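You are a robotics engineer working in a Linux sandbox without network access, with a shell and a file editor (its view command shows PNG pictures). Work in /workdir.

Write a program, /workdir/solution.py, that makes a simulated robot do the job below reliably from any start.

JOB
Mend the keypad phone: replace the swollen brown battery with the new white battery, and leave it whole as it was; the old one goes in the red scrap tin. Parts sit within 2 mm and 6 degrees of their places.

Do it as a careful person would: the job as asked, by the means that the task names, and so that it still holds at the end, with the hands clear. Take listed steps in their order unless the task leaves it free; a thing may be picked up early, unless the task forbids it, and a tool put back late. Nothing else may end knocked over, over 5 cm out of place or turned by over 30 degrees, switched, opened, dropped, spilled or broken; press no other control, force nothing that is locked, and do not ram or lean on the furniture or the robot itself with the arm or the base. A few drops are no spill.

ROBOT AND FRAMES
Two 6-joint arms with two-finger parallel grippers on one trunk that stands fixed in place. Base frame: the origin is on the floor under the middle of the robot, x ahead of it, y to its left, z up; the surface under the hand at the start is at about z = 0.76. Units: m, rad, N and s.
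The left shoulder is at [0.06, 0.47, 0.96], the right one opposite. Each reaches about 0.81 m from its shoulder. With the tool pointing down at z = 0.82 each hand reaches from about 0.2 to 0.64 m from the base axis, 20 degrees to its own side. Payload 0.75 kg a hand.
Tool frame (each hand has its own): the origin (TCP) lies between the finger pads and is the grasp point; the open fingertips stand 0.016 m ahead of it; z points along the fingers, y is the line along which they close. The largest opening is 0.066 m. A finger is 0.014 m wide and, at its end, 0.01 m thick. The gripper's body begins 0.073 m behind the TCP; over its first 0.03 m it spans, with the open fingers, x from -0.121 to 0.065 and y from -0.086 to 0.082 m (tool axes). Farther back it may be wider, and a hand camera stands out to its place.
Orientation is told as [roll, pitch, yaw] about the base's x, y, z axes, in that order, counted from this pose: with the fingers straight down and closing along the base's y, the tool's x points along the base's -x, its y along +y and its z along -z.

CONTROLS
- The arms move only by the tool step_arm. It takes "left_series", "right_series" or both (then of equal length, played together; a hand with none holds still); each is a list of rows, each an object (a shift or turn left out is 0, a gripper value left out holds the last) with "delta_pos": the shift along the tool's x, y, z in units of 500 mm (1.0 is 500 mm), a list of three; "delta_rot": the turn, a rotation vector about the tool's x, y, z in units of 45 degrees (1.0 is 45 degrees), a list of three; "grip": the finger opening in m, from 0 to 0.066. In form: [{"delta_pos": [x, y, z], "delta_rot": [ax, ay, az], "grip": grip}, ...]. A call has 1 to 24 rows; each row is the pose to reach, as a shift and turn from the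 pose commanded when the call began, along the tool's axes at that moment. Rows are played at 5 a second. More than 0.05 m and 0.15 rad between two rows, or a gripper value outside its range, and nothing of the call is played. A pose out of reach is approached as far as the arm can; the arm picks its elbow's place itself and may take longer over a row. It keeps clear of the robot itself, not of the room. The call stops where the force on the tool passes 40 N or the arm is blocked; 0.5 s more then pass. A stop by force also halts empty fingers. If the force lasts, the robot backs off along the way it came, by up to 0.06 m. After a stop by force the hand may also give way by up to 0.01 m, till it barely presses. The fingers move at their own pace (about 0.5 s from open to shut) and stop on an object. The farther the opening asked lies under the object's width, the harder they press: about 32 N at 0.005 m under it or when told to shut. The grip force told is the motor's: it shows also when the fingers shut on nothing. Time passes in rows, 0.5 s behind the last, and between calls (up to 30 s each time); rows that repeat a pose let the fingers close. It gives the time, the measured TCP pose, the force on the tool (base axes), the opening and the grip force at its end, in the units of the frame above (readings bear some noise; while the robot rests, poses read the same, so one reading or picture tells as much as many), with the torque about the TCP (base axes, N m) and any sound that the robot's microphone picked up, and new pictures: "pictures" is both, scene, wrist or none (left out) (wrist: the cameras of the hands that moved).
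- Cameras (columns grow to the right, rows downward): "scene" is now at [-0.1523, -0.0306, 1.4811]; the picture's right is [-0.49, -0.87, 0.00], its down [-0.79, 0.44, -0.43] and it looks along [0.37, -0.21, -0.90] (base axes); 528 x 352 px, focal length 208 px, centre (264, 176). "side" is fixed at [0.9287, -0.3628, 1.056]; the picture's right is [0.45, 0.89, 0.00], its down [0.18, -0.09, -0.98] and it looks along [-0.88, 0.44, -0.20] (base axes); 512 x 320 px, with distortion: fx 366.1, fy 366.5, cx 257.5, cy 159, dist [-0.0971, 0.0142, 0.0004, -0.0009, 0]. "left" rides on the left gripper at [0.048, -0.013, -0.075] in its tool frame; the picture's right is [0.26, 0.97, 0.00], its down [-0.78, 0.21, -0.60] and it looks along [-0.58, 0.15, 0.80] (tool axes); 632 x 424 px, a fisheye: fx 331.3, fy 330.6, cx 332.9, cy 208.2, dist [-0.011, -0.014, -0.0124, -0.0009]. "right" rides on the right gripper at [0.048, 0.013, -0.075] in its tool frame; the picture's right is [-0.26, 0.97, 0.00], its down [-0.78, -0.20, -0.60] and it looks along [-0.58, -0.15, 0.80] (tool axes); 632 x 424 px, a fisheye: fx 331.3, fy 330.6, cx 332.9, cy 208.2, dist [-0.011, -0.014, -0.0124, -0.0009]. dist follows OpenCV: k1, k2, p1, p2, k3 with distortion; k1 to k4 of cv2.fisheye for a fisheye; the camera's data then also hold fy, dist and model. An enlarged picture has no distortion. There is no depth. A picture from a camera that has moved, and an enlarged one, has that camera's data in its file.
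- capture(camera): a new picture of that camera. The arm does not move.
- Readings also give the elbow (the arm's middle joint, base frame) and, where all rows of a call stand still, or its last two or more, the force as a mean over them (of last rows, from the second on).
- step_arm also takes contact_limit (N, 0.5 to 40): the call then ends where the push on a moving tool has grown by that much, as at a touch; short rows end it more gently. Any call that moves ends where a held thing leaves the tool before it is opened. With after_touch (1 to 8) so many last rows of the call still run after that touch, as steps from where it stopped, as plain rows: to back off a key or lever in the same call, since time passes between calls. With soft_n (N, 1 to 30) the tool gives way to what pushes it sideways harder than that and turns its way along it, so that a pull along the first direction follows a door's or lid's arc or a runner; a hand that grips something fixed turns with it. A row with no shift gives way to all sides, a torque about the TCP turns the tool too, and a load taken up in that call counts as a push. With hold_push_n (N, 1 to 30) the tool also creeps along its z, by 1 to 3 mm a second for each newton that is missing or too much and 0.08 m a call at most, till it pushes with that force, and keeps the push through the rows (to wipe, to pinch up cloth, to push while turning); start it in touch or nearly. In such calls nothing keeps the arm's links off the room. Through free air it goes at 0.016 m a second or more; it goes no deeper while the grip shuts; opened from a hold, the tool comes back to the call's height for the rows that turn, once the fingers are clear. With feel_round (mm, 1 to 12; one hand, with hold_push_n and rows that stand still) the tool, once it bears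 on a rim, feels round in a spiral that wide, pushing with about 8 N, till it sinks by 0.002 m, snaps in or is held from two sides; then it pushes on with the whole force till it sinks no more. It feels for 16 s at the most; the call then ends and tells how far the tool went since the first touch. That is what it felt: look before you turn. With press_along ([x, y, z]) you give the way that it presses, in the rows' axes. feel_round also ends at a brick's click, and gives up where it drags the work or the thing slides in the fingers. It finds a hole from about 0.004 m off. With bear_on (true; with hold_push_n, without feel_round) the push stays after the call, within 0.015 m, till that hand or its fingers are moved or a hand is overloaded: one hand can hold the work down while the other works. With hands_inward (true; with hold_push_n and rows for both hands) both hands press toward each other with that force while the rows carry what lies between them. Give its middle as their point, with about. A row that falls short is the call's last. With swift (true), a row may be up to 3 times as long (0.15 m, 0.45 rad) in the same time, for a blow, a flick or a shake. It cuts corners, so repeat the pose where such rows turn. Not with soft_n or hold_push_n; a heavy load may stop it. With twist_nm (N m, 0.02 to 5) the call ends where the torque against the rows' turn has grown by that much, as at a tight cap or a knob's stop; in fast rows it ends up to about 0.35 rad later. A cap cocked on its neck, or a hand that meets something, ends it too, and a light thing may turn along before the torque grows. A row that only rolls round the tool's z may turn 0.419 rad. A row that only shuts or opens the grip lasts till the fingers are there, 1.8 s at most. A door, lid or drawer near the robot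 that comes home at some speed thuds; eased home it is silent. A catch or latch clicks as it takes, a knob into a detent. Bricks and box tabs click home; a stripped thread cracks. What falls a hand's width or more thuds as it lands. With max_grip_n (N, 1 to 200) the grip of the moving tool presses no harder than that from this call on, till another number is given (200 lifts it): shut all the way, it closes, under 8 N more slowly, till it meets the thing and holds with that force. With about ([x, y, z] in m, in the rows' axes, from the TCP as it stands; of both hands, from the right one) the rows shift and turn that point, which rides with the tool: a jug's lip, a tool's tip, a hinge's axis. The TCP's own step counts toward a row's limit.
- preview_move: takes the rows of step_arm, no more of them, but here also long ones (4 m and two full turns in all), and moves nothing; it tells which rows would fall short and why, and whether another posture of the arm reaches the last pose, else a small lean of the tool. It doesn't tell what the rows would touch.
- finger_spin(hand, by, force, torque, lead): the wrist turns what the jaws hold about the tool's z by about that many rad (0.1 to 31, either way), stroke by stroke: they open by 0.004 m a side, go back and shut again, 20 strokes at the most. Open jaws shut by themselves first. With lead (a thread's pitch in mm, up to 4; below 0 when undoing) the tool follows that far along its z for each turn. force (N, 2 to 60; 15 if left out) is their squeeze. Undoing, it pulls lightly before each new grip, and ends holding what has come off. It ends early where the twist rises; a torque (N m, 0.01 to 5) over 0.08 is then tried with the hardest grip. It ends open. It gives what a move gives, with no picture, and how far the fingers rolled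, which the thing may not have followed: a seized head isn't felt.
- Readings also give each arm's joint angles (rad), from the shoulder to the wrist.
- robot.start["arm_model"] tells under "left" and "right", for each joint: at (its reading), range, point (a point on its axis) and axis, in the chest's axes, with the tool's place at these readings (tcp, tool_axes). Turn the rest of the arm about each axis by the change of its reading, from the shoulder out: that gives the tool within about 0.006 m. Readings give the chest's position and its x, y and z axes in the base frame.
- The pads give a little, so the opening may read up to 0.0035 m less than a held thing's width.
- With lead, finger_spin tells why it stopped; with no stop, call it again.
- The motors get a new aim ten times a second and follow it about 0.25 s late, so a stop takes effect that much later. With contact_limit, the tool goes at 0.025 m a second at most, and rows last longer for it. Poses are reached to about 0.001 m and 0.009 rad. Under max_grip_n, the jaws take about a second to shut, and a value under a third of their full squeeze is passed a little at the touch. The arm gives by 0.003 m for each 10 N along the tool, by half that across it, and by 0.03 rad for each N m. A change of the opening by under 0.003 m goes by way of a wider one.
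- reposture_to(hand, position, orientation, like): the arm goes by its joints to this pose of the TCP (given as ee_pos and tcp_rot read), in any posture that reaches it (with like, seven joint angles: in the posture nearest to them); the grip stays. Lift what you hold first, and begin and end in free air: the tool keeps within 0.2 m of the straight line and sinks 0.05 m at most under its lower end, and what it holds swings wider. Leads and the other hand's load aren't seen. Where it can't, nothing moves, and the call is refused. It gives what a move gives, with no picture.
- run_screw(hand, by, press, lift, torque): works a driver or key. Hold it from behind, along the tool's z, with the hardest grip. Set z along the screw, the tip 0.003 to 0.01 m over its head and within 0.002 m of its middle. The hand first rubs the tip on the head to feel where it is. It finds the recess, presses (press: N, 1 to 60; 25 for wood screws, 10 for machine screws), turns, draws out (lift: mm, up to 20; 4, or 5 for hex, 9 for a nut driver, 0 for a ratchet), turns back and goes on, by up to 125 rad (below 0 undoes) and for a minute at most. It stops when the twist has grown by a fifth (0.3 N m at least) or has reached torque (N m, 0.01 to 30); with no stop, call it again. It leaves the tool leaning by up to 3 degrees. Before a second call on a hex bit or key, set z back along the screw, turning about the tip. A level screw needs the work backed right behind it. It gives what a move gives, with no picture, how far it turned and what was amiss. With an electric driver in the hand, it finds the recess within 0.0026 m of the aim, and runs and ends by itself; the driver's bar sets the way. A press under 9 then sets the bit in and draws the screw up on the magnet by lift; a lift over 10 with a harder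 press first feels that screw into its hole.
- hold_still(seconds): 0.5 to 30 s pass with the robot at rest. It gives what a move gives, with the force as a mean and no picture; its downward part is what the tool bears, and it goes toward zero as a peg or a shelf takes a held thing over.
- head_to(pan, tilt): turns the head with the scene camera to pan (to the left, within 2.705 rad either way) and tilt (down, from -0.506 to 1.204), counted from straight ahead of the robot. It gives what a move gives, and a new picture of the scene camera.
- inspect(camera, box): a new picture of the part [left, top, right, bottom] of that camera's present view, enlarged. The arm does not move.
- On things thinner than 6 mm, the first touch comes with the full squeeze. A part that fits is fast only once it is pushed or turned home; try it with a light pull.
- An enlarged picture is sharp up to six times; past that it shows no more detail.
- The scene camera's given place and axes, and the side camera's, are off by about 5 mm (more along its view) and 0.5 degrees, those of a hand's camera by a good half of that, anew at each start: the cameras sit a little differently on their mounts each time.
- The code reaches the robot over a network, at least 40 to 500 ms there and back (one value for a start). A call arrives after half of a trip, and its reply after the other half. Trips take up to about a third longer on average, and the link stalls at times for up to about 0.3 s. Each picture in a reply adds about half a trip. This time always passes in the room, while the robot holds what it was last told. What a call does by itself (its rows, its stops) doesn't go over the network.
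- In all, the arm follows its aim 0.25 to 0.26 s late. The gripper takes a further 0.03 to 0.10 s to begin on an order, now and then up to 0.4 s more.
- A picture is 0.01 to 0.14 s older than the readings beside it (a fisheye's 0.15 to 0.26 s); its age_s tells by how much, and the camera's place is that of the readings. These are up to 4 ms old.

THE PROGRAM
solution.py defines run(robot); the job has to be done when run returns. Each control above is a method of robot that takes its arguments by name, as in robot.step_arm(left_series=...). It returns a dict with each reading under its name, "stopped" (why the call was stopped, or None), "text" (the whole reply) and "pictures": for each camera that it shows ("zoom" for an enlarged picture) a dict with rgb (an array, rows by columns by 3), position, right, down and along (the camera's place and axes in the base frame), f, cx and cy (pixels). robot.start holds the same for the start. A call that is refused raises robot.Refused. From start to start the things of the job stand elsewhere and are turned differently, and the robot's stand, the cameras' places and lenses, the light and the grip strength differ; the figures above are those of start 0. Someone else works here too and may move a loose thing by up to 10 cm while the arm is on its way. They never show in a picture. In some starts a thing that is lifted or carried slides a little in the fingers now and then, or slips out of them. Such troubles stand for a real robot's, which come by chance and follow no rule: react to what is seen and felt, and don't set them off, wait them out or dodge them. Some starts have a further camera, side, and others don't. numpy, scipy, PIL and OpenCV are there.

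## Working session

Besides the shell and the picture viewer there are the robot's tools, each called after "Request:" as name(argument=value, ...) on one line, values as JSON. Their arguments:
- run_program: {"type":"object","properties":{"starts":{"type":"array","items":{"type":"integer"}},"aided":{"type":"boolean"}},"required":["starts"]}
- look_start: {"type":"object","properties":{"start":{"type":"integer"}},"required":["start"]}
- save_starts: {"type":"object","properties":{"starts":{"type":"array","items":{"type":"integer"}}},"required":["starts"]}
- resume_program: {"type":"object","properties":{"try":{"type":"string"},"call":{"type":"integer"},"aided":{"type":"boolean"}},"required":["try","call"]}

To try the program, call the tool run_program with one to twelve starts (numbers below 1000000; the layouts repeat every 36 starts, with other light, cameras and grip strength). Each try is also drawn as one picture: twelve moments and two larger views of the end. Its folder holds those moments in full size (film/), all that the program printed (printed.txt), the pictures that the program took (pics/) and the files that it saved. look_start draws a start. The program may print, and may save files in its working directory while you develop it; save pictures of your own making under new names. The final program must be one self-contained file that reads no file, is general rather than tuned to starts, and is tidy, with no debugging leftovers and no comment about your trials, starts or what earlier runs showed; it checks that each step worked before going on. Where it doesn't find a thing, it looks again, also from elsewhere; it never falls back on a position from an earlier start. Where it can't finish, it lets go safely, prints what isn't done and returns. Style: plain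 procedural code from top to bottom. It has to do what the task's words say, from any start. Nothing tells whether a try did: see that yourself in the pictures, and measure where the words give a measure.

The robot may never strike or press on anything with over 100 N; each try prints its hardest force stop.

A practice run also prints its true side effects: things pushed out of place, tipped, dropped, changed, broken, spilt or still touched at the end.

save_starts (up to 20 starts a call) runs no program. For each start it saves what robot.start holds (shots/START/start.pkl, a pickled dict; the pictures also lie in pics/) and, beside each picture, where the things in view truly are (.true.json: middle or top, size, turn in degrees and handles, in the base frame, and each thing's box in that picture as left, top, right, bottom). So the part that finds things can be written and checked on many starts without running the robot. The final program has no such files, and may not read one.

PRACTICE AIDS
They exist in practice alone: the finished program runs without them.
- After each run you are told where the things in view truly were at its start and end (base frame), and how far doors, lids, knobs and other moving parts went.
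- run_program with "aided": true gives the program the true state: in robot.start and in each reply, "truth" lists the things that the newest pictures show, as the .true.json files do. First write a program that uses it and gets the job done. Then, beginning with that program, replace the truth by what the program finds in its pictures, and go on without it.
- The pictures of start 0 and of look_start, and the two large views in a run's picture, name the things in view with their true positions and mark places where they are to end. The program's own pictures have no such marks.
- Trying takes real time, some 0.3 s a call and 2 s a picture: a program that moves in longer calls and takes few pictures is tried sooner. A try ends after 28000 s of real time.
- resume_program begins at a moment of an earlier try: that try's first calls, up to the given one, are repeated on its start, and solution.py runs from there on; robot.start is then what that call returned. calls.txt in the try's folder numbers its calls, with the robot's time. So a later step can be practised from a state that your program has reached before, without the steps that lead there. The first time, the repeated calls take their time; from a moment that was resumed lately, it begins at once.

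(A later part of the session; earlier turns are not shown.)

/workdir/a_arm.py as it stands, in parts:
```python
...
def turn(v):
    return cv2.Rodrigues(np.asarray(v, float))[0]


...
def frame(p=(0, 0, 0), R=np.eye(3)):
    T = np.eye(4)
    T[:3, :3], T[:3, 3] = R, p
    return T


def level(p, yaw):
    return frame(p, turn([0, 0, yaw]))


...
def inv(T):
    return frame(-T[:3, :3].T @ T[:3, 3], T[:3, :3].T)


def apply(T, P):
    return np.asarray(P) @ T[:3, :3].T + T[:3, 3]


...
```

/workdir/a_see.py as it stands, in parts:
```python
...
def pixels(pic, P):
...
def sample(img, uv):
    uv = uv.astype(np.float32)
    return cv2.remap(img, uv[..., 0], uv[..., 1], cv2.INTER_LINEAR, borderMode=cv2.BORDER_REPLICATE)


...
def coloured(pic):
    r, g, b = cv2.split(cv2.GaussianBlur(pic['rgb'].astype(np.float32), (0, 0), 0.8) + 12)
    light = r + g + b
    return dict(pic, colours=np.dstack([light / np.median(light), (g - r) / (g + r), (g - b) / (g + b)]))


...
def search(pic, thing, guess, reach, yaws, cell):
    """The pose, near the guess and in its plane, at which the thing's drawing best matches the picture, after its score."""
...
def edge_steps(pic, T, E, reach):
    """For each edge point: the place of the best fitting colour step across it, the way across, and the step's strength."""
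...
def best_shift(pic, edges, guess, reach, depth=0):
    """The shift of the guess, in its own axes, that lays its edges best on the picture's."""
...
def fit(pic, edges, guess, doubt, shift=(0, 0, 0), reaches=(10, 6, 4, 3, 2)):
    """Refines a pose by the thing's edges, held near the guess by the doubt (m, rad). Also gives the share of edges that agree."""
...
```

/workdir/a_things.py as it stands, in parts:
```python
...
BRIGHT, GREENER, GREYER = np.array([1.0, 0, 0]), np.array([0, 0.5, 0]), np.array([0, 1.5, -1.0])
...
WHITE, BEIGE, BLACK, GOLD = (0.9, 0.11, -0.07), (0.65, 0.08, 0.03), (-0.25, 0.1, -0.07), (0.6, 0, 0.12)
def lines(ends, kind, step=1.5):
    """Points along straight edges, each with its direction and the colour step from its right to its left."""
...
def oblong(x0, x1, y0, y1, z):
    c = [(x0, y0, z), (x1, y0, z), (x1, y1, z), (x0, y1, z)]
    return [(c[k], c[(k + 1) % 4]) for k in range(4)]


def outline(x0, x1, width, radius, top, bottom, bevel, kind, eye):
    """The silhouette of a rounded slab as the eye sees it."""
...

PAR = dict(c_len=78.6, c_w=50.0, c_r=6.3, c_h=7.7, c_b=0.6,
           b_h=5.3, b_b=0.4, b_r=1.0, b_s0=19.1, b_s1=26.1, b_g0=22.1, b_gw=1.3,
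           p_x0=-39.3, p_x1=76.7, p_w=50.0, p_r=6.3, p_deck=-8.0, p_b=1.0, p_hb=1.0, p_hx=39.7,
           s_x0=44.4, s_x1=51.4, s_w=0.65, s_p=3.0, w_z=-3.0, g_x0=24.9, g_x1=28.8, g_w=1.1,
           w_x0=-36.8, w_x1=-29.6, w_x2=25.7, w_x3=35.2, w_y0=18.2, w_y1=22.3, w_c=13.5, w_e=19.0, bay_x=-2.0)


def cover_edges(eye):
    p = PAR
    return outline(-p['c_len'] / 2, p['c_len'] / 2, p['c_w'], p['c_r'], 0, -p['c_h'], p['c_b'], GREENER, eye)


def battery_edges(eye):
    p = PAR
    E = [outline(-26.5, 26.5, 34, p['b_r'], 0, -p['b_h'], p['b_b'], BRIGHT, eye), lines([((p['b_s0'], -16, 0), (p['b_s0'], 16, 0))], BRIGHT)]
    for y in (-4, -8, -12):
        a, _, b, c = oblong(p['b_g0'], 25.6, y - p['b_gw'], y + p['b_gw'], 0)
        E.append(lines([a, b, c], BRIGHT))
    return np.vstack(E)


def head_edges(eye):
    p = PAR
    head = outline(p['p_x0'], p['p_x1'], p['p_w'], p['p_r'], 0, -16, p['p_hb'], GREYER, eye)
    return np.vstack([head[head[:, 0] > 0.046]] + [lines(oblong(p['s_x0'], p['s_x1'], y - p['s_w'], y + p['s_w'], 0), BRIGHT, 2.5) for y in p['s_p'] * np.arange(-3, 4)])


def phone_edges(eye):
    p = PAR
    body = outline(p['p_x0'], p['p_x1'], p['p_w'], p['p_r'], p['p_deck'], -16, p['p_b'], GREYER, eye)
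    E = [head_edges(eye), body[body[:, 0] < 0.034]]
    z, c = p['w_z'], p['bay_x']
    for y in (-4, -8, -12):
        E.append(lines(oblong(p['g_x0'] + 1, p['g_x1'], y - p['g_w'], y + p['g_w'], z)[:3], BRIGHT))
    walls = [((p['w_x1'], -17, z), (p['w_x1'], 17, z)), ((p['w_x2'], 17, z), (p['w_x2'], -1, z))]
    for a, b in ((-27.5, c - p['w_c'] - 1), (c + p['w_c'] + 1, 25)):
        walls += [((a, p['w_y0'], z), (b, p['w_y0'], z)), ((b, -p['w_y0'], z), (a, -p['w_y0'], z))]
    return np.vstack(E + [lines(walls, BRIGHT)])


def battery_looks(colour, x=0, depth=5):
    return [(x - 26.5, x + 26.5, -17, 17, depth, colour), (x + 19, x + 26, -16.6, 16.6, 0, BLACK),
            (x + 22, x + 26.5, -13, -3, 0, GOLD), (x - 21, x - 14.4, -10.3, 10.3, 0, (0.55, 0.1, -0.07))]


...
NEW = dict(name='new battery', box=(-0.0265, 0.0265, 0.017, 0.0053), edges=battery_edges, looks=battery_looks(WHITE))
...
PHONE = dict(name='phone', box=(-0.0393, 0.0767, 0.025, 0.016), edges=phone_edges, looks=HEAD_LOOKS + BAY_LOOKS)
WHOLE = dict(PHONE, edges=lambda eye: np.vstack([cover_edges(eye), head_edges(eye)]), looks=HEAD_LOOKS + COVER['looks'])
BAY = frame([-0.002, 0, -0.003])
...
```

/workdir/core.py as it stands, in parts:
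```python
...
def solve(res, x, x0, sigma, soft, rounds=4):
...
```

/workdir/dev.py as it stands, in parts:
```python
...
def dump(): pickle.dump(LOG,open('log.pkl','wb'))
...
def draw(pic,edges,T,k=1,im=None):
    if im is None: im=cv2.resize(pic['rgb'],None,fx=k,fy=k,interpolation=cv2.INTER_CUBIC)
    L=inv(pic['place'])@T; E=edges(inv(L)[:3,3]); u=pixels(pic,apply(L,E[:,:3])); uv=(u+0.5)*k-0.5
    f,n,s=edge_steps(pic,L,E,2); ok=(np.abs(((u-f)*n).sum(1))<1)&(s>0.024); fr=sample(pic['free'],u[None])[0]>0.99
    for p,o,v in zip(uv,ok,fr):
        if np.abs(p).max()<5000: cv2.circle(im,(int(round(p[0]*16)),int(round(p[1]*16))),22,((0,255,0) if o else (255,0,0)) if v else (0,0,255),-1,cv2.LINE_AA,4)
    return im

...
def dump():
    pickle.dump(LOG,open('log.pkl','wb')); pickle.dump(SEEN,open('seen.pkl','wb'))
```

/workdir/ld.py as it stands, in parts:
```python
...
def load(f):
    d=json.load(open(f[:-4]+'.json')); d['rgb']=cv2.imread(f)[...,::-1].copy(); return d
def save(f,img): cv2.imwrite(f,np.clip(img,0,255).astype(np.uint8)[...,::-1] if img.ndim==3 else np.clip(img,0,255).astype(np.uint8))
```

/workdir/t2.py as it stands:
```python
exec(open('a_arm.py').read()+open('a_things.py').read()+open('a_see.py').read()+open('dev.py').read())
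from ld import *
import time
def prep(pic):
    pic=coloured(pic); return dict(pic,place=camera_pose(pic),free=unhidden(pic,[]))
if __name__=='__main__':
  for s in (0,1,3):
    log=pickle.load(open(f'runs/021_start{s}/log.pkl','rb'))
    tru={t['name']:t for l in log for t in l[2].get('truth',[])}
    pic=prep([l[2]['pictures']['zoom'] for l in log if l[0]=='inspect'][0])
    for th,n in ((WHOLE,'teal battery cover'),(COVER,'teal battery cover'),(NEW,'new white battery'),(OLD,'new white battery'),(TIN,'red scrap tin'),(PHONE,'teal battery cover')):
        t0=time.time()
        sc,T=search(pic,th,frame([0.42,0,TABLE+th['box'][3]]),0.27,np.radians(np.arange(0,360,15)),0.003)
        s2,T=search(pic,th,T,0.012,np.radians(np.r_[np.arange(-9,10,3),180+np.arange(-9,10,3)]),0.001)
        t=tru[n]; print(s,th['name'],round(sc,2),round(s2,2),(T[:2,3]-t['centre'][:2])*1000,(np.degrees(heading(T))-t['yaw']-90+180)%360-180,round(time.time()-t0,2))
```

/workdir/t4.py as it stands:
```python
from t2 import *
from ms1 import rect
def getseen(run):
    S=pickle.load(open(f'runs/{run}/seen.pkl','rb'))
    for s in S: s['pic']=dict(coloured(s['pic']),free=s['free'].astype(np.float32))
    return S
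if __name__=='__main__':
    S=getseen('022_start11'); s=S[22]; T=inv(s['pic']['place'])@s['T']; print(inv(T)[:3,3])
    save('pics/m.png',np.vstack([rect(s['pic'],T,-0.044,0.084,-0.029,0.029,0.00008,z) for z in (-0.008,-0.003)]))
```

View /workdir/pics/m.png

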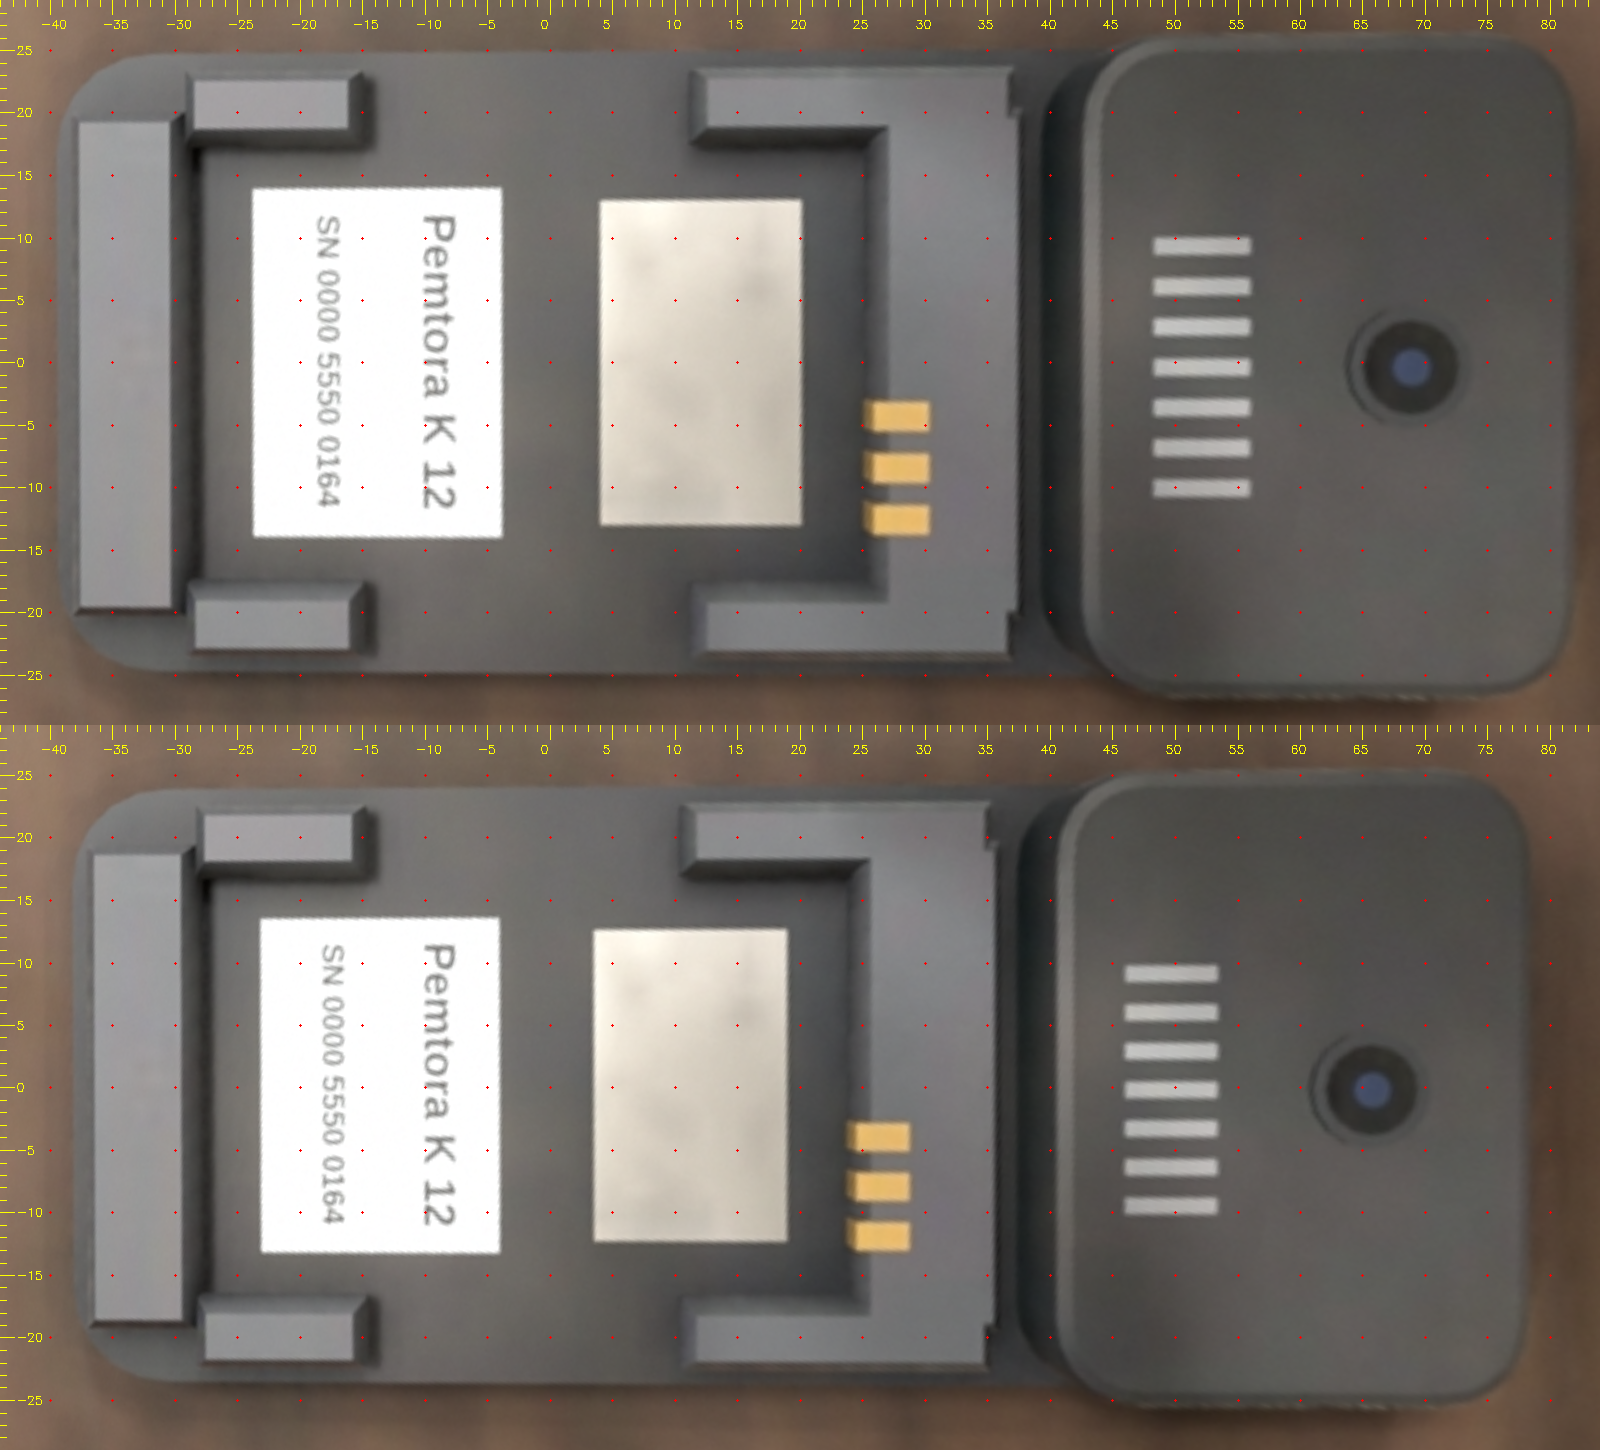

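```bash
cd /workdir && export OMP_NUM_THREADS=1 && python3 - <<'E'
s=open('a_things.py').read()
a=s.index('PAR = '); b=s.index('def battery_looks')
s=s[:a]+'''PAR = dict(c_len=78.6, c_w=50.0, c_r=6.3, c_h=7.7, c_b=0.6,
           b_h=5.3, b_b=0.4, b_r=1.0, b_s0=19.1, b_g0=22.1, b_gw=1.3, b_w=34.0, b_l=26.5,
           p_x0=-39.3, p_x1=76.7, p_w=50.0, p_r=6.3, p_deck=-8.0, p_b=1.0, p_hb=1.0, p_bot=-16.0,
           s_x0=44.4, s_x1=51.4, s_w=0.65, s_p=3.0, w_z=-3.0, g_x1=28.8, g_w=1.1, g_z=-3.0,
           w_x1=-29.6, w_x2=25.7, w_y0=18.2, bay_x=-2.0, bay_y=0.0, bay_z=-3.0,
           l_x0=-24.0, l_x1=-4.0, l_w=14.0, m_x0=4.0, m_x1=20.0, m_w=13.0, l_z=-8.0)


def cover_edges(eye):
    p = PAR
    return outline(-p['c_len'] / 2, p['c_len'] / 2, p['c_w'], p['c_r'], 0, -p['c_h'], p['c_b'], GREENER, eye)


def battery_edges(eye):
    p = PAR
    rim = outline(-p['b_l'], p['b_l'], p['b_w'], p['b_r'], 0, -p['b_h'], p['b_b'], BRIGHT, eye)
    E = [rim[(rim[:, 0] < 0.019) | (rim[:, 2] < -0.002)], lines([((p['b_s0'], -16, 0), (p['b_s0'], 16, 0))], BRIGHT)]
    for y in (-4, -8, -12):
        a, _, b, c = oblong(p['b_g0'], 25.6, y - p['b_gw'], y + p['b_gw'], 0)
        E.append(lines([a, b, c], BRIGHT, 1))
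    return np.vstack(E)


def head_edges(eye):
    p = PAR
    head = outline(p['p_x0'], p['p_x1'], p['p_w'], p['p_r'], 0, p['p_bot'], p['p_hb'], GREYER, eye)
    return np.vstack([head[head[:, 0] > 0.046]] + [lines(oblong(p['s_x0'], p['s_x1'], y - p['s_w'], y + p['s_w'], 0), BRIGHT, 2.5) for y in p['s_p'] * np.arange(-3, 4)])


def phone_edges(eye):
    p = PAR
    body = outline(p['p_x0'], p['p_x1'], p['p_w'], p['p_r'], p['p_deck'], p['p_bot'], p['p_b'], GREYER, eye)
    E = [head_edges(eye), body[body[:, 0] < 0.034]]
    z = p['w_z']
    for y in (-4, -8, -12):
        E.append(lines(oblong(p['g_x1'] - 2.9, p['g_x1'], y - p['g_w'], y + p['g_w'], p['g_z'])[:3], BRIGHT))
    walls = [((p['w_x1'], -17, z), (p['w_x1'], 17, z)), ((p['w_x2'], 17, z), (p['w_x2'], -1, z))]
    for a, b in ((-27.5, -16.4), (12.5, 25)):
        walls += [((a, p['w_y0'], z), (b, p['w_y0'], z)), ((b, -p['w_y0'], z), (a, -p['w_y0'], z))]
    return np.vstack(E + [lines(walls, BRIGHT)])


def empty_edges(eye):
    p = PAR
    return np.vstack([phone_edges(eye), lines(oblong(p['l_x0'], p['l_x1'], -p['l_w'], p['l_w'], p['l_z']) + oblong(p['m_x0'], p['m_x1'], -p['m_w'], p['m_w'], p['l_z']), BRIGHT, 2.3)])


def loaded_edges(eye):
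    p = PAR
    seat = np.array([p['bay_x'], p['bay_y'], p['bay_z']]) / 1000
    E = battery_edges(eye - seat)
    return np.vstack([phone_edges(eye), E[E[:, 2] > -0.002] + np.r_[seat, [0] * 6]])


'''+s[b:]
s=s.replace("WHOLE = dict(","""EMPTY = dict(PHONE, edges=empty_edges, looks=PHONE['looks'] + [(-24, -4, -14, 14, 0, WHITE), (4, 20, -13, 13, 0, (0.6, 0.08, -0.04))])
WITH_OLD = dict(PHONE, edges=loaded_edges, looks=PHONE['looks'] + battery_looks(BEIGE, -2, 0))
WITH_NEW = dict(WITH_OLD, looks=PHONE['looks'] + battery_looks(WHITE, -2, 0))
WHOLE = dict(""")
open('a_things.py','w').write(s)
E
cat > t5.py <<'E'
from t4 import *
S=getseen('022_start11'); data=[]
def add(pic,th,guess,tag,reach=0.02):
    sc,T=search(pic,th,guess,reach,np.radians(np.arange(-15,16,3)),0.001)
    T,g=fit(pic,th['edges'],T,(0.01,0.1),reaches=(30,20,12,8,5,3,2))
    T2,g2=fit(pic,th['edges'],T,(0.01,0.1),best_shift(pic,th['edges'],T,0.004))
    if g2>g: T,g=T2,g2
    print(tag,round(sc,2),round(g,2),apply(inv(T),pic['place'][:3,3])*1000)
    if g>0.5: data.append([pic,th,inv(pic['place'])@T,tag])
for k in range(6): add(S[k]['pic'],WHOLE,S[k]['T'],'w%d'%k)
P=frame([0.388,-0.018,0.776],turn([0,0,-0.11]))
for k in (6,8,10,12): add(S[k]['pic'],WITH_OLD,P,'o%d'%k)
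for k in range(15,25): add(S[k]['pic'],EMPTY,P,'e%d'%k)
for n in ('006','010','015','019','023'):
    add(prep(load(f'runs/019_start2/pics/{n}_zoom.png')),WHOLE,level([0.384,-0.037,0.776],0.17),'r19_'+n)
for n in ('041','046','051'):
    add(prep(load(f'runs/019_start2/pics/{n}_zoom.png')),WITH_OLD,level([0.384,-0.033,0.776],0.16),'r19_'+n)
for n in ('096','099'):
    add(prep(load(f'runs/019_start2/pics/{n}_zoom.png')),NEW,level([0.415,0.163,0.765],np.radians(140)),'r19_'+n)
names={id(v):k for k,v in dict(WHOLE=WHOLE,WITH_OLD=WITH_OLD,EMPTY=EMPTY,NEW=NEW).items()}
pickle.dump([[{k:v for k,v in p.items() if k!='colours'},names[id(t)],T,tag] for p,t,T,tag in data],open('ba.pkl','wb'))
E
cat > t6.py <<'E'
from t4 import *
import sys
data=[[coloured(p),globals()[n],T,tag] for p,n,T,tag in pickle.load(open('ba.pkl','rb'))]
keys=[k for k in PAR if k not in('s_p','bay_y')]; P0=dict(PAR)
for it in range(7):
    H=np.zeros((len(keys)+6*len(data),)*2); g=np.zeros(len(H)); st=[]
    for i,(pic,th,T,tag) in enumerate(data):
        eye=inv(T)[:3,3]; E=th['edges'](eye); f,n,s=edge_steps(pic,T,E,3 if it<4 else 2)
        ok=sample(pic['free'],pixels(pic,apply(T,E[None,:,:3])))[0]>0.99
        def r_(E,T): return ((pixels(pic,apply(T,E[:,:3]))-f)*n).sum(1)
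        r=r_(E,T); J=np.zeros((len(r),len(H)))
        for j,k in enumerate(keys):
            PAR[k]+=1e-4; E2=th['edges'](eye); PAR[k]-=1e-4
            if len(E2)==len(E): J[:,j]=(r_(E2,T)-r)/1e-4
        for j,e in enumerate(np.eye(6)*1e-6): J[:,len(keys)+6*i+j]=(r_(E,T@frame(e[:3],turn(e[3:])))-r)/1e-3
        w=ok*np.clip(s/0.06,0,1)**2/(0.25+r*r)
        H+=J.T@(J*w[:,None]); g+=J.T@(w*r); st.append((np.mean((np.abs(r[ok])<1)&(s[ok]>0.024)),np.median(np.abs(r[ok]))))
    pr=np.r_[[400 if k in('c_w','p_w','b_w','b_l') else 4 for k in keys],np.full(6*len(data),1e-3)]
    g[:len(keys)]+=pr[:len(keys)]*[PAR[k]-P0[k] for k in keys]
    d=-np.linalg.solve(H+np.diag(pr),g)
    for j,k in enumerate(keys): PAR[k]+=d[j]
    for i,x in enumerate(data): e=d[len(keys)+6*i:][:6]*1e-3; x[2]=x[2]@frame(e[:3],turn(e[3:]))
    print(np.mean(st,0))
sd=np.sqrt(np.diag(np.linalg.inv(H+np.diag(pr))))
print(', '.join('%s=%.2f(%.2f)'%(k,PAR[k],sd[j]) for j,k in enumerate(keys)))
print([(d[3],round(s[0],2)) for d,s in zip(data,st)])
pickle.dump(PAR,open('par.pkl','wb'))
for pic,th,T,tag in data: save(f'pics/ba_{tag}.png',draw(pic,th['edges'],pic['place']@T))
E
python3 t5.py && python3 t6.py
```

```text
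w0 0.85 0.88 [ 56.07  38.18 166.65]
w1 0.88 0.86 [ 61.22  30.07 109.58]
w2 0.82 0.81 [-99.35   6.38 112.51]
w3 0.81 0.76 [-74.91  10.85  79.2 ]
w4 0.79 0.74 [-73.1   11.37  71.36]
w5 0.75 0.76 [-74.76  11.86  60.47]
o6 0.7 0.65 [-65.01   4.39 109.75]
o8 0.55 0.58 [ 52.26 -11.29  81.8 ]
o10 0.53 0.68 [49.1  -7.36 79.84]
o12 0.5 0.66 [ 46.67 -12.79  73.82]
e15 0.63 0.68 [ 44.56 -14.72 115.78]
e16 0.57 0.73 [ 23.48  -8.59 102.9 ]
e17 0.53 0.85 [-21.89  -5.17 120.69]
e18 0.58 0.69 [ 62.84 -14.16  66.52]
e19 0.65 0.75 [ -6.27  38.07 117.71]
e20 0.53 0.76 [-23.98  43.19  95.77]
e21 0.65 0.95 [-44.9   14.49 126.4 ]
e22 0.82 0.9 [ -8.53   4.69 115.23]
e23 0.83 0.9 [ -8.29   4.62 115.88]
e24 0.63 0.86 [-26.87 -17.71 121.71]
r19_006 0.87 0.81 [ 70.    37.05 166.44]
r19_010 0.83 0.81 [ 65.14  24.36 116.25]
r19_015 0.86 0.77 [-97.23  11.74 100.97]
r19_019 0.82 0.79 [-82.42  13.25  76.16]
r19_023 0.81 0.77 [-80.42  12.28  61.81]
r19_041 0.59 0.68 [-71.23  -8.72 105.48]
r19_046 0.57 0.73 [-73.24  -6.91  98.82]
r19_051 0.52 0.67 [-73.24  -6.29  83.13]
r19_096 0.91 0.87 [ 49.97  17.38 111.01]
r19_099 0.88 0.6 [ -5.48  64.62 108.87]
[0.76 0.37]
[0.87 0.23]
[0.89 0.21]
[0.9  0.19]
[0.92 0.19]
[0.92 0.18]
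[0.92 0.18]
c_len=78.71(0.08), c_w=50.04(0.03), c_r=5.82(0.05), c_h=8.84(0.12), c_b=0.67(0.06), b_h=2.98(0.24), b_b=0.01(0.07), b_r=0.78(0.05), b_s0=18.77(0.04), b_g0=21.80(0.04), b_gw=1.35(0.01), b_w=33.99(0.03), b_l=26.72(0.03), p_x0=-39.34(0.06), p_x1=76.55(0.05), p_w=50.04(0.03), p_r=7.58(0.05), p_deck=-6.90(0.15), p_b=1.69(0.19), p_hb=2.08(0.05), p_bot=-14.34(0.17), s_x0=44.83(0.05), s_x1=51.88(0.05), s_w=0.64(0.00), w_z=-4.10(0.04), g_x1=29.44(0.05), g_w=1.14(0.01), g_z=-4.18(0.04), w_x1=-29.27(0.05), w_x2=26.39(0.05), w_y0=18.35(0.01), bay_x=-0.93(0.06), bay_z=-3.44(0.04), l_x0=-23.45(0.05), l_x1=-3.36(0.05), l_w=14.03(0.01), m_x0=4.45(0.05), m_x1=20.51(0.05), m_w=13.01(0.01), l_z=-8.04(0.04)
[('w0', np.float64(0.89)), ('w1', np.float64(0.9)), ('w2', np.float64(1.0)), ('w3', np.float64(0.97)), ('w4', np.float64(0.97)), ('w5', np.float64(0.95)), ('o6', np.float64(0.8)), ('o8', np.float64(0.74)), ('o10', np.float64(0.77)), ('o12', np.float64(0.77)), ('e15', np.float64(1.0)), ('e16', np.float64(0.98)), ('e17', np.float64(0.98)), ('e18', np.float64(0.93)), ('e19', np.float64(0.94)), ('e20', np.float64(0.94)), ('e21', np.float64(1.0)), ('e22', np.float64(1.0)), ('e23', np.float64(1.0)), ('e24', np.float64(0.96)), ('r19_006', np.float64(0.89)), ('r19_010', np.float64(0.89)), ('r19_015', np.float64(1.0)), ('r19_019', np.float64(0.98)), ('r19_023', np.float64(0.94)), ('r19_041', np.float64(0.9)), ('r19_046', np.float64(0.91)), ('r19_051', np.float64(0.86)), ('r19_096', np.float64(1.0)), ('r19_099', np.float64(0.76))]
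```

```bash
cd /workdir; ls; wc -l a_*.py dev.py e21.py core.py; cat a_arm.py
```

```text
a_arm.py
a_see.py
a_things.py
ba.pkl
core.py
dev.py
e20.py
e21.py
ld.py
lg.py
mont.py
ms1.py
old
par.pkl
pics
plan1.py
runs
shots
solution.py
start0
t1.py
t2.py
t3.py
t4.py
t5.py
t6.py
tab.py
vis.py
vm.py
  178 a_arm.py
  207 a_see.py
  121 a_things.py
   45 dev.py
   61 e21.py
  340 core.py
  952 total
import numpy as np
import cv2

TABLE = 0.76
DOWN = np.diag([-1.0, 1.0, -1.0])
HANDS = {}

# The arm: its turning joints, the link behind each, and how soft and sticky they are.
TURNING = [0, 1, 3, 4, 5, 6]
LINKS = np.array([[0, 0, 0], [0.0596, 0, 0.3], [0, 0, 0.3], [0, 0, 0], [0, 0, 0], [0, 0, 0.1997]])
STIFFNESS = np.array([160.0, 200.0, 300.0, 100.0, 100.0, 16.0])
DEAD_BAND = np.array([0.0028, 0.0195, 0.007, 0.004, 0.004, 0.0042])
LEAST_TURN = np.array([0.0006, 0.001, 0.0012, 0.002, 0.002, 0.004])
SAG = np.array([0, -0.012, 0.005, 0, -0.003, 0])
TIP = np.array([0.0035, 0, 0.016])
WIDE = 0.066


# ---------------------------------------------------------------- frames

def turn(v):
    return cv2.Rodrigues(np.asarray(v, float))[0]


def turn_of(R):
    v = np.array([R[2, 1] - R[1, 2], R[0, 2] - R[2, 0], R[1, 0] - R[0, 1]]) / 2
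    s, c = np.linalg.norm(v), (np.trace(R) - 1) / 2
    return v * np.arctan2(s, c) / s if s > 1e-7 else cv2.Rodrigues(R)[0].ravel()


def frame(p=(0, 0, 0), R=np.eye(3)):
    T = np.eye(4)
    T[:3, :3], T[:3, 3] = R, p
    return T


def level(p, yaw):
    return frame(p, turn([0, 0, yaw]))


def heading(T):
    return np.arctan2(T[1, 0], T[0, 0])


def raised(T, height):
    return frame([0, 0, height]) @ T


def inv(T):
    return frame(-T[:3, :3].T @ T[:3, 3], T[:3, :3].T)


def apply(T, P):
    return np.asarray(P) @ T[:3, :3].T + T[:3, 3]


def gap(A, B):
    return np.r_[B[:3, 3] - A[:3, 3], turn_of(B[:3, :3] @ A[:3, :3].T)]


def near(A, B, distance, angle):
    e = gap(A, B)
    return np.linalg.norm(e[:3]) < distance and np.linalg.norm(e[3:]) < angle


def between(A, B, u):
    e = gap(A, B) * u
    return frame(A[:3, 3] + e[:3], turn(e[3:]) @ A[:3, :3])


def camera_pose(pic):
    u, _, v = np.linalg.svd(np.array([pic['right'], pic['down'], pic['along']]).T)
    return frame(pic['position'], u @ v)


# ---------------------------------------------------------------- the arms

def forward(hand, q):
    """The tool's pose at these joint angles, with each joint's axis and place."""
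    R, p, axes, points = np.eye(3), hand['shoulder'], [], []
    for axis, angle, link in zip(hand['axes'], q, LINKS):
        axes.append(R @ axis)
        points.append(p)
        R = R @ turn(axis * angle)
        p = p + R @ link
    return frame(p, R), np.array(axes), np.array(points)


def joints_for(hand, T):
    upper, fore, kink = np.linalg.norm(LINKS[1]), LINKS[2, 2], np.arctan2(LINKS[1, 0], LINKS[1, 2])
    w = apply(T, -LINKS[5]) - hand['shoulder']
    bend = np.arccos(np.clip((w @ w - upper ** 2 - fore ** 2) / (2 * upper * fore), -1, 1))
    swing = np.arctan2(w[1], w[0])
    dip = np.arctan2(np.hypot(w[0], w[1]), w[2]) - np.arctan2(fore * np.sin(bend), upper + fore * np.cos(bend))
    M = turn([0, -dip - bend, 0]) @ turn([0, 0, -swing]) @ T[:3, :3]
    s = hand['axes'][0, 2]
    return np.array([s * swing, dip - kink, bend + kink, s * np.arctan2(M[1, 2], M[0, 2]),
                     np.arccos(np.clip(M[2, 2], -1, 1)), s * np.arctan2(M[2, 1], -M[2, 0])])


def note(reply):
    for name, hand in HANDS.items():
        hand['q'] = np.array(reply[name + '_joint angles'])[TURNING]
        hand['pose'] = forward(hand, hand['q'])[0]
        hand['opening'] = reply[name + '_opening']
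    return reply


def set_up(robot):
    for name, side in (('left', 1), ('right', -1)):
        HANDS[name] = dict(name=name, side=side, bias=SAG, limits=np.array(robot.start['arm_model'][name]['range'])[TURNING],
                           shoulder=np.array(robot.start['chest position']) + [0.06, 0.47 * side, 0],
                           axes=np.array([[0, 0, -side], [0, 1, 0], [0, 1, 0], [0, 0, -side], [0, 1, 0], [0, 0, -side]], float))
    note(robot.start)
    for name, hand in HANDS.items():
        hand['aim'] = hand['pose']
        hand['eye'] = inv(hand['pose']) @ camera_pose(robot.start['pictures'][name])


def play(robot, hand, aims, grip=None, **options):
    """Sends the poses as rows, with more between them where they lie far apart."""
    path = [hand['aim']]
    for T in aims:
        start = path[-1]
        e = gap(start, T)
        n = int(max(np.linalg.norm(e[:3]) / 0.045, np.linalg.norm(e[3:]) / 0.14)) + 1
        path += [between(start, T, (k + 1) / n) for k in range(n)]
    for first in range(1, len(path), 24):
        rows = []
        for T in path[first:first + 24]:
            d = inv(hand['aim']) @ T
            rows.append({'delta_pos': (d[:3, 3] / 0.5).tolist(), 'delta_rot': (turn_of(d[:3, :3]) / (np.pi / 4)).tolist()})
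            if grip is not None:
                rows[-1]['grip'] = float(grip)
        reply = note(robot.step_arm(**{hand['name'] + '_series': rows}, **options))
        hand['aim'] = hand['pose'] if reply['stopped'] else T
        if reply['stopped']:
            break
    return reply


def move(robot, hand, goal, step=0.025, grip=None, learn=True, **options):
    """A straight move. Each joint is aimed beyond its goal by the lag of its friction, then eased."""
    start, first, last = hand['pose'], hand['q'], joints_for(hand, goal)
    n = int(max(np.linalg.norm(gap(start, goal)[:3]) / step, np.abs(last - first).max() / min(0.12, step * 8))) + 1
    aims, q = [], first
    for u in np.arange(1, n + 1) / n:
        T = forward(hand, first + u * (last - first))[0]
        T[:3, 3] = start[:3, 3] + u * (goal[:3, 3] - start[:3, 3])
        q, before = joints_for(hand, T), q
        way = np.sign(q - before) * (np.abs(q - before) * n > LEAST_TURN)
        aims.append(forward(hand, q + hand['bias'] + DEAD_BAND * way)[0])
    reply = play(robot, hand, aims + [aims[-1]] * 2 + [forward(hand, last + hand['bias'])[0]], grip, **options)
    if learn and not reply['stopped']:
        sure = np.abs(last - first) > 2 * LEAST_TURN
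        hand['bias'] = hand['bias'] + 0.4 * sure * np.clip(last - hand['q'], -0.02, 0.02)
    return reply


def settle(robot, hand, goal, within=0.0008, tries=4, step=0.01, **options):
    for _ in range(tries):
        move(robot, hand, goal, step, **options)
        if near(hand['pose'] @ frame(TIP), goal @ frame(TIP), within, 14 * within):
            return True
    return False


def set_grip(robot, hand, opening, **options):
    return play(robot, hand, [hand['aim']] * 3, opening, **options)


def press(robot, hand, pose, force, rows=4):
    """Leans the aim so far beyond the pose that the fingertips press with this force."""
    q = joints_for(hand, pose)
    _, axes, points = forward(hand, q)
    give = np.cross(axes, apply(pose, TIP) - points) @ force / STIFFNESS
    aim = forward(hand, q + hand['bias'] + give + np.clip(give, -DEAD_BAND, DEAD_BAND))[0]
    return play(robot, hand, [between(hand['aim'], aim, (k + 1) / rows) for k in range(rows)])
```

```bash
cd /workdir; cat a_things.py
```

```text
# ---------------------------------------------------------------- the things
# A thing's frame lies in the middle of its top, x along its length: the phone's at its cover, toward its head,
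# a battery's toward its contacts. Drawings are in mm. Colours are brightness, green over red and green over blue.

BRIGHT, GREENER, GREYER = np.array([1.0, 0, 0]), np.array([0, 0.5, 0]), np.array([0, 1.5, -1.0])
TEAL, GREY, PALE, RED = (0.45, 0.57, -0.08), (-0.13, 0.09, -0.06), (0.05, 0.1, -0.08), (0.07, -0.42, 0)
WOOD = (0, -0.11, 0.08)
WHITE, BEIGE, BLACK, GOLD = (0.9, 0.11, -0.07), (0.65, 0.08, 0.03), (-0.25, 0.1, -0.07), (0.6, 0, 0.12)


def lines(ends, kind, step=1.5):
    """Points along straight edges, each with its direction and the colour step from its right to its left."""
    rows = []
    for a, b in np.array(ends, float):
        length = np.linalg.norm(b - a)
        n = int(length / step) + 1
        rows += [[*(a + (b - a) * (k + 0.5) / n) / 1000, *(b - a) / length, *kind] for k in range(n)]
    return np.array(rows)


def oblong(x0, x1, y0, y1, z):
    c = [(x0, y0, z), (x1, y0, z), (x1, y1, z), (x0, y1, z)]
    return [(c[k], c[(k + 1) % 4]) for k in range(4)]


def outline(x0, x1, width, radius, top, bottom, bevel, kind, eye):
    """The silhouette of a rounded slab as the eye sees it."""
    sides = oblong(x0 + radius, x1 - radius, radius - width / 2, width / 2 - radius, top)
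    E = []
    for k, (a, b) in enumerate(sides):
        arc = [np.add(b, radius * np.array([np.cos(t), np.sin(t), 0])) for t in (k - 1 + np.linspace(0, 1, 5)) * np.pi / 2]
        E += [lines([(arc[0] + np.subtract(a, b), arc[0])], kind, 2), lines(list(zip(arc, arc[1:]))[:int(radius // 2 > 0) * 4] or [(arc[0], arc[4])], kind, 3)]
    E = np.vstack(E)
    out = np.cross(E[:, 3:6], [0, 0, 1])
    sight = eye - E[:, :3]
    facing = (sight * out).sum(1)
    slope = np.arctan2(np.abs(facing), sight[:, 2])
    E[:, :3] -= out * (bevel / 1000 * (1 - np.cos(slope)))[:, None]
    inset = bevel * (1 - np.sin(slope))
    E[:, 2] = np.where(facing > 0, bottom + inset, top - inset) / 1000
    return E


PAR = dict(c_len=78.6, c_w=50.0, c_r=6.3, c_h=7.7, c_b=0.6,
           b_h=5.3, b_b=0.4, b_r=1.0, b_s0=19.1, b_g0=22.1, b_gw=1.3, b_w=34.0, b_l=26.5,
           p_x0=-39.3, p_x1=76.7, p_w=50.0, p_r=6.3, p_deck=-8.0, p_b=1.0, p_hb=1.0, p_bot=-16.0,
           s_x0=44.4, s_x1=51.4, s_w=0.65, s_p=3.0, w_z=-3.0, g_x1=28.8, g_w=1.1, g_z=-3.0,
           w_x1=-29.6, w_x2=25.7, w_y0=18.2, bay_x=-2.0, bay_y=0.0, bay_z=-3.0,
           l_x0=-24.0, l_x1=-4.0, l_w=14.0, m_x0=4.0, m_x1=20.0, m_w=13.0, l_z=-8.0)


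def cover_edges(eye):
    p = PAR
    return outline(-p['c_len'] / 2, p['c_len'] / 2, p['c_w'], p['c_r'], 0, -p['c_h'], p['c_b'], GREENER, eye)


def battery_edges(eye):
    p = PAR
    rim = outline(-p['b_l'], p['b_l'], p['b_w'], p['b_r'], 0, -p['b_h'], p['b_b'], BRIGHT, eye)
    E = [rim[(rim[:, 0] < 0.019) | (rim[:, 2] < -0.002)], lines([((p['b_s0'], -16, 0), (p['b_s0'], 16, 0))], BRIGHT)]
    for y in (-4, -8, -12):
        a, _, b, c = oblong(p['b_g0'], 25.6, y - p['b_gw'], y + p['b_gw'], 0)
        E.append(lines([a, b, c], BRIGHT, 1))
    return np.vstack(E)


def head_edges(eye):
    p = PAR
    head = outline(p['p_x0'], p['p_x1'], p['p_w'], p['p_r'], 0, p['p_bot'], p['p_hb'], GREYER, eye)
    return np.vstack([head[head[:, 0] > 0.046]] + [lines(oblong(p['s_x0'], p['s_x1'], y - p['s_w'], y + p['s_w'], 0), BRIGHT, 2.5) for y in p['s_p'] * np.arange(-3, 4)])


def phone_edges(eye):
    p = PAR
    body = outline(p['p_x0'], p['p_x1'], p['p_w'], p['p_r'], p['p_deck'], p['p_bot'], p['p_b'], GREYER, eye)
    E = [head_edges(eye), body[body[:, 0] < 0.034]]
    z = p['w_z']
    for y in (-4, -8, -12):
        E.append(lines(oblong(p['g_x1'] - 2.9, p['g_x1'], y - p['g_w'], y + p['g_w'], p['g_z'])[:3], BRIGHT))
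    walls = [((p['w_x1'], -17, z), (p['w_x1'], 17, z)), ((p['w_x2'], 17, z), (p['w_x2'], -1, z))]
    for a, b in ((-27.5, -16.4), (12.5, 25)):
        walls += [((a, p['w_y0'], z), (b, p['w_y0'], z)), ((b, -p['w_y0'], z), (a, -p['w_y0'], z))]
    return np.vstack(E + [lines(walls, BRIGHT)])


def empty_edges(eye):
    p = PAR
    return np.vstack([phone_edges(eye), lines(oblong(p['l_x0'], p['l_x1'], -p['l_w'], p['l_w'], p['l_z']) + oblong(p['m_x0'], p['m_x1'], -p['m_w'], p['m_w'], p['l_z']), BRIGHT, 2.3)])


def loaded_edges(eye):
    p = PAR
    seat = np.array([p['bay_x'], p['bay_y'], p['bay_z']]) / 1000
    E = battery_edges(eye - seat)
    return np.vstack([phone_edges(eye), E[E[:, 2] > -0.002] + np.r_[seat, [0] * 6]])


def battery_looks(colour, x=0, depth=5):
    return [(x - 26.5, x + 26.5, -17, 17, depth, colour), (x + 19, x + 26, -16.6, 16.6, 0, BLACK),
            (x + 22, x + 26.5, -13, -3, 0, GOLD), (x - 21, x - 14.4, -10.3, 10.3, 0, (0.55, 0.1, -0.07))]


HEAD_LOOKS = [(-39.3, 76.7, -25, 25, 16, GREY), (44.4, 51.4, -9.6, 9.6, 0, (0.25, 0.1, -0.07))]
BAY_LOOKS = [(-37, -29, -19, 19, 0, PALE), (26, 35, -22, 22, 0, PALE), (25, 29, -13, -3, 0, GOLD)]
COVER = dict(name='cover', box=(-0.0393, 0.0393, 0.025, 0.0077), edges=cover_edges, looks=[(-39.3, 39.3, -25, 25, 8, TEAL)])
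NEW = dict(name='new battery', box=(-0.0265, 0.0265, 0.017, 0.0053), edges=battery_edges, looks=battery_looks(WHITE))
OLD = dict(NEW, name='old battery', looks=battery_looks(BEIGE))
TIN = dict(name='tin', box=(-0.06, 0.06, 0.045, 0.028), looks=[(-60, 60, -45, 45, 18, RED)])
PHONE = dict(name='phone', box=(-0.0393, 0.0767, 0.025, 0.016), edges=phone_edges, looks=HEAD_LOOKS + BAY_LOOKS)
EMPTY = dict(PHONE, edges=empty_edges, looks=PHONE['looks'] + [(-24, -4, -14, 14, 0, WHITE), (4, 20, -13, 13, 0, (0.6, 0.08, -0.04))])
WITH_OLD = dict(PHONE, edges=loaded_edges, looks=PHONE['looks'] + battery_looks(BEIGE, -2, 0))
WITH_NEW = dict(WITH_OLD, looks=PHONE['looks'] + battery_looks(WHITE, -2, 0))
WHOLE = dict(PHONE, edges=lambda eye: np.vstack([cover_edges(eye), head_edges(eye)]), looks=HEAD_LOOKS + COVER['looks'])
BAY = frame([-0.002, 0, -0.003])


def corners(thing, margin=0):
    x0, x1, y, depth = thing['box']
    return np.array([[a, b, c] for a in (x0 - margin, x1 + margin) for b in (-y - margin, y + margin) for c in (0, -depth)])
```

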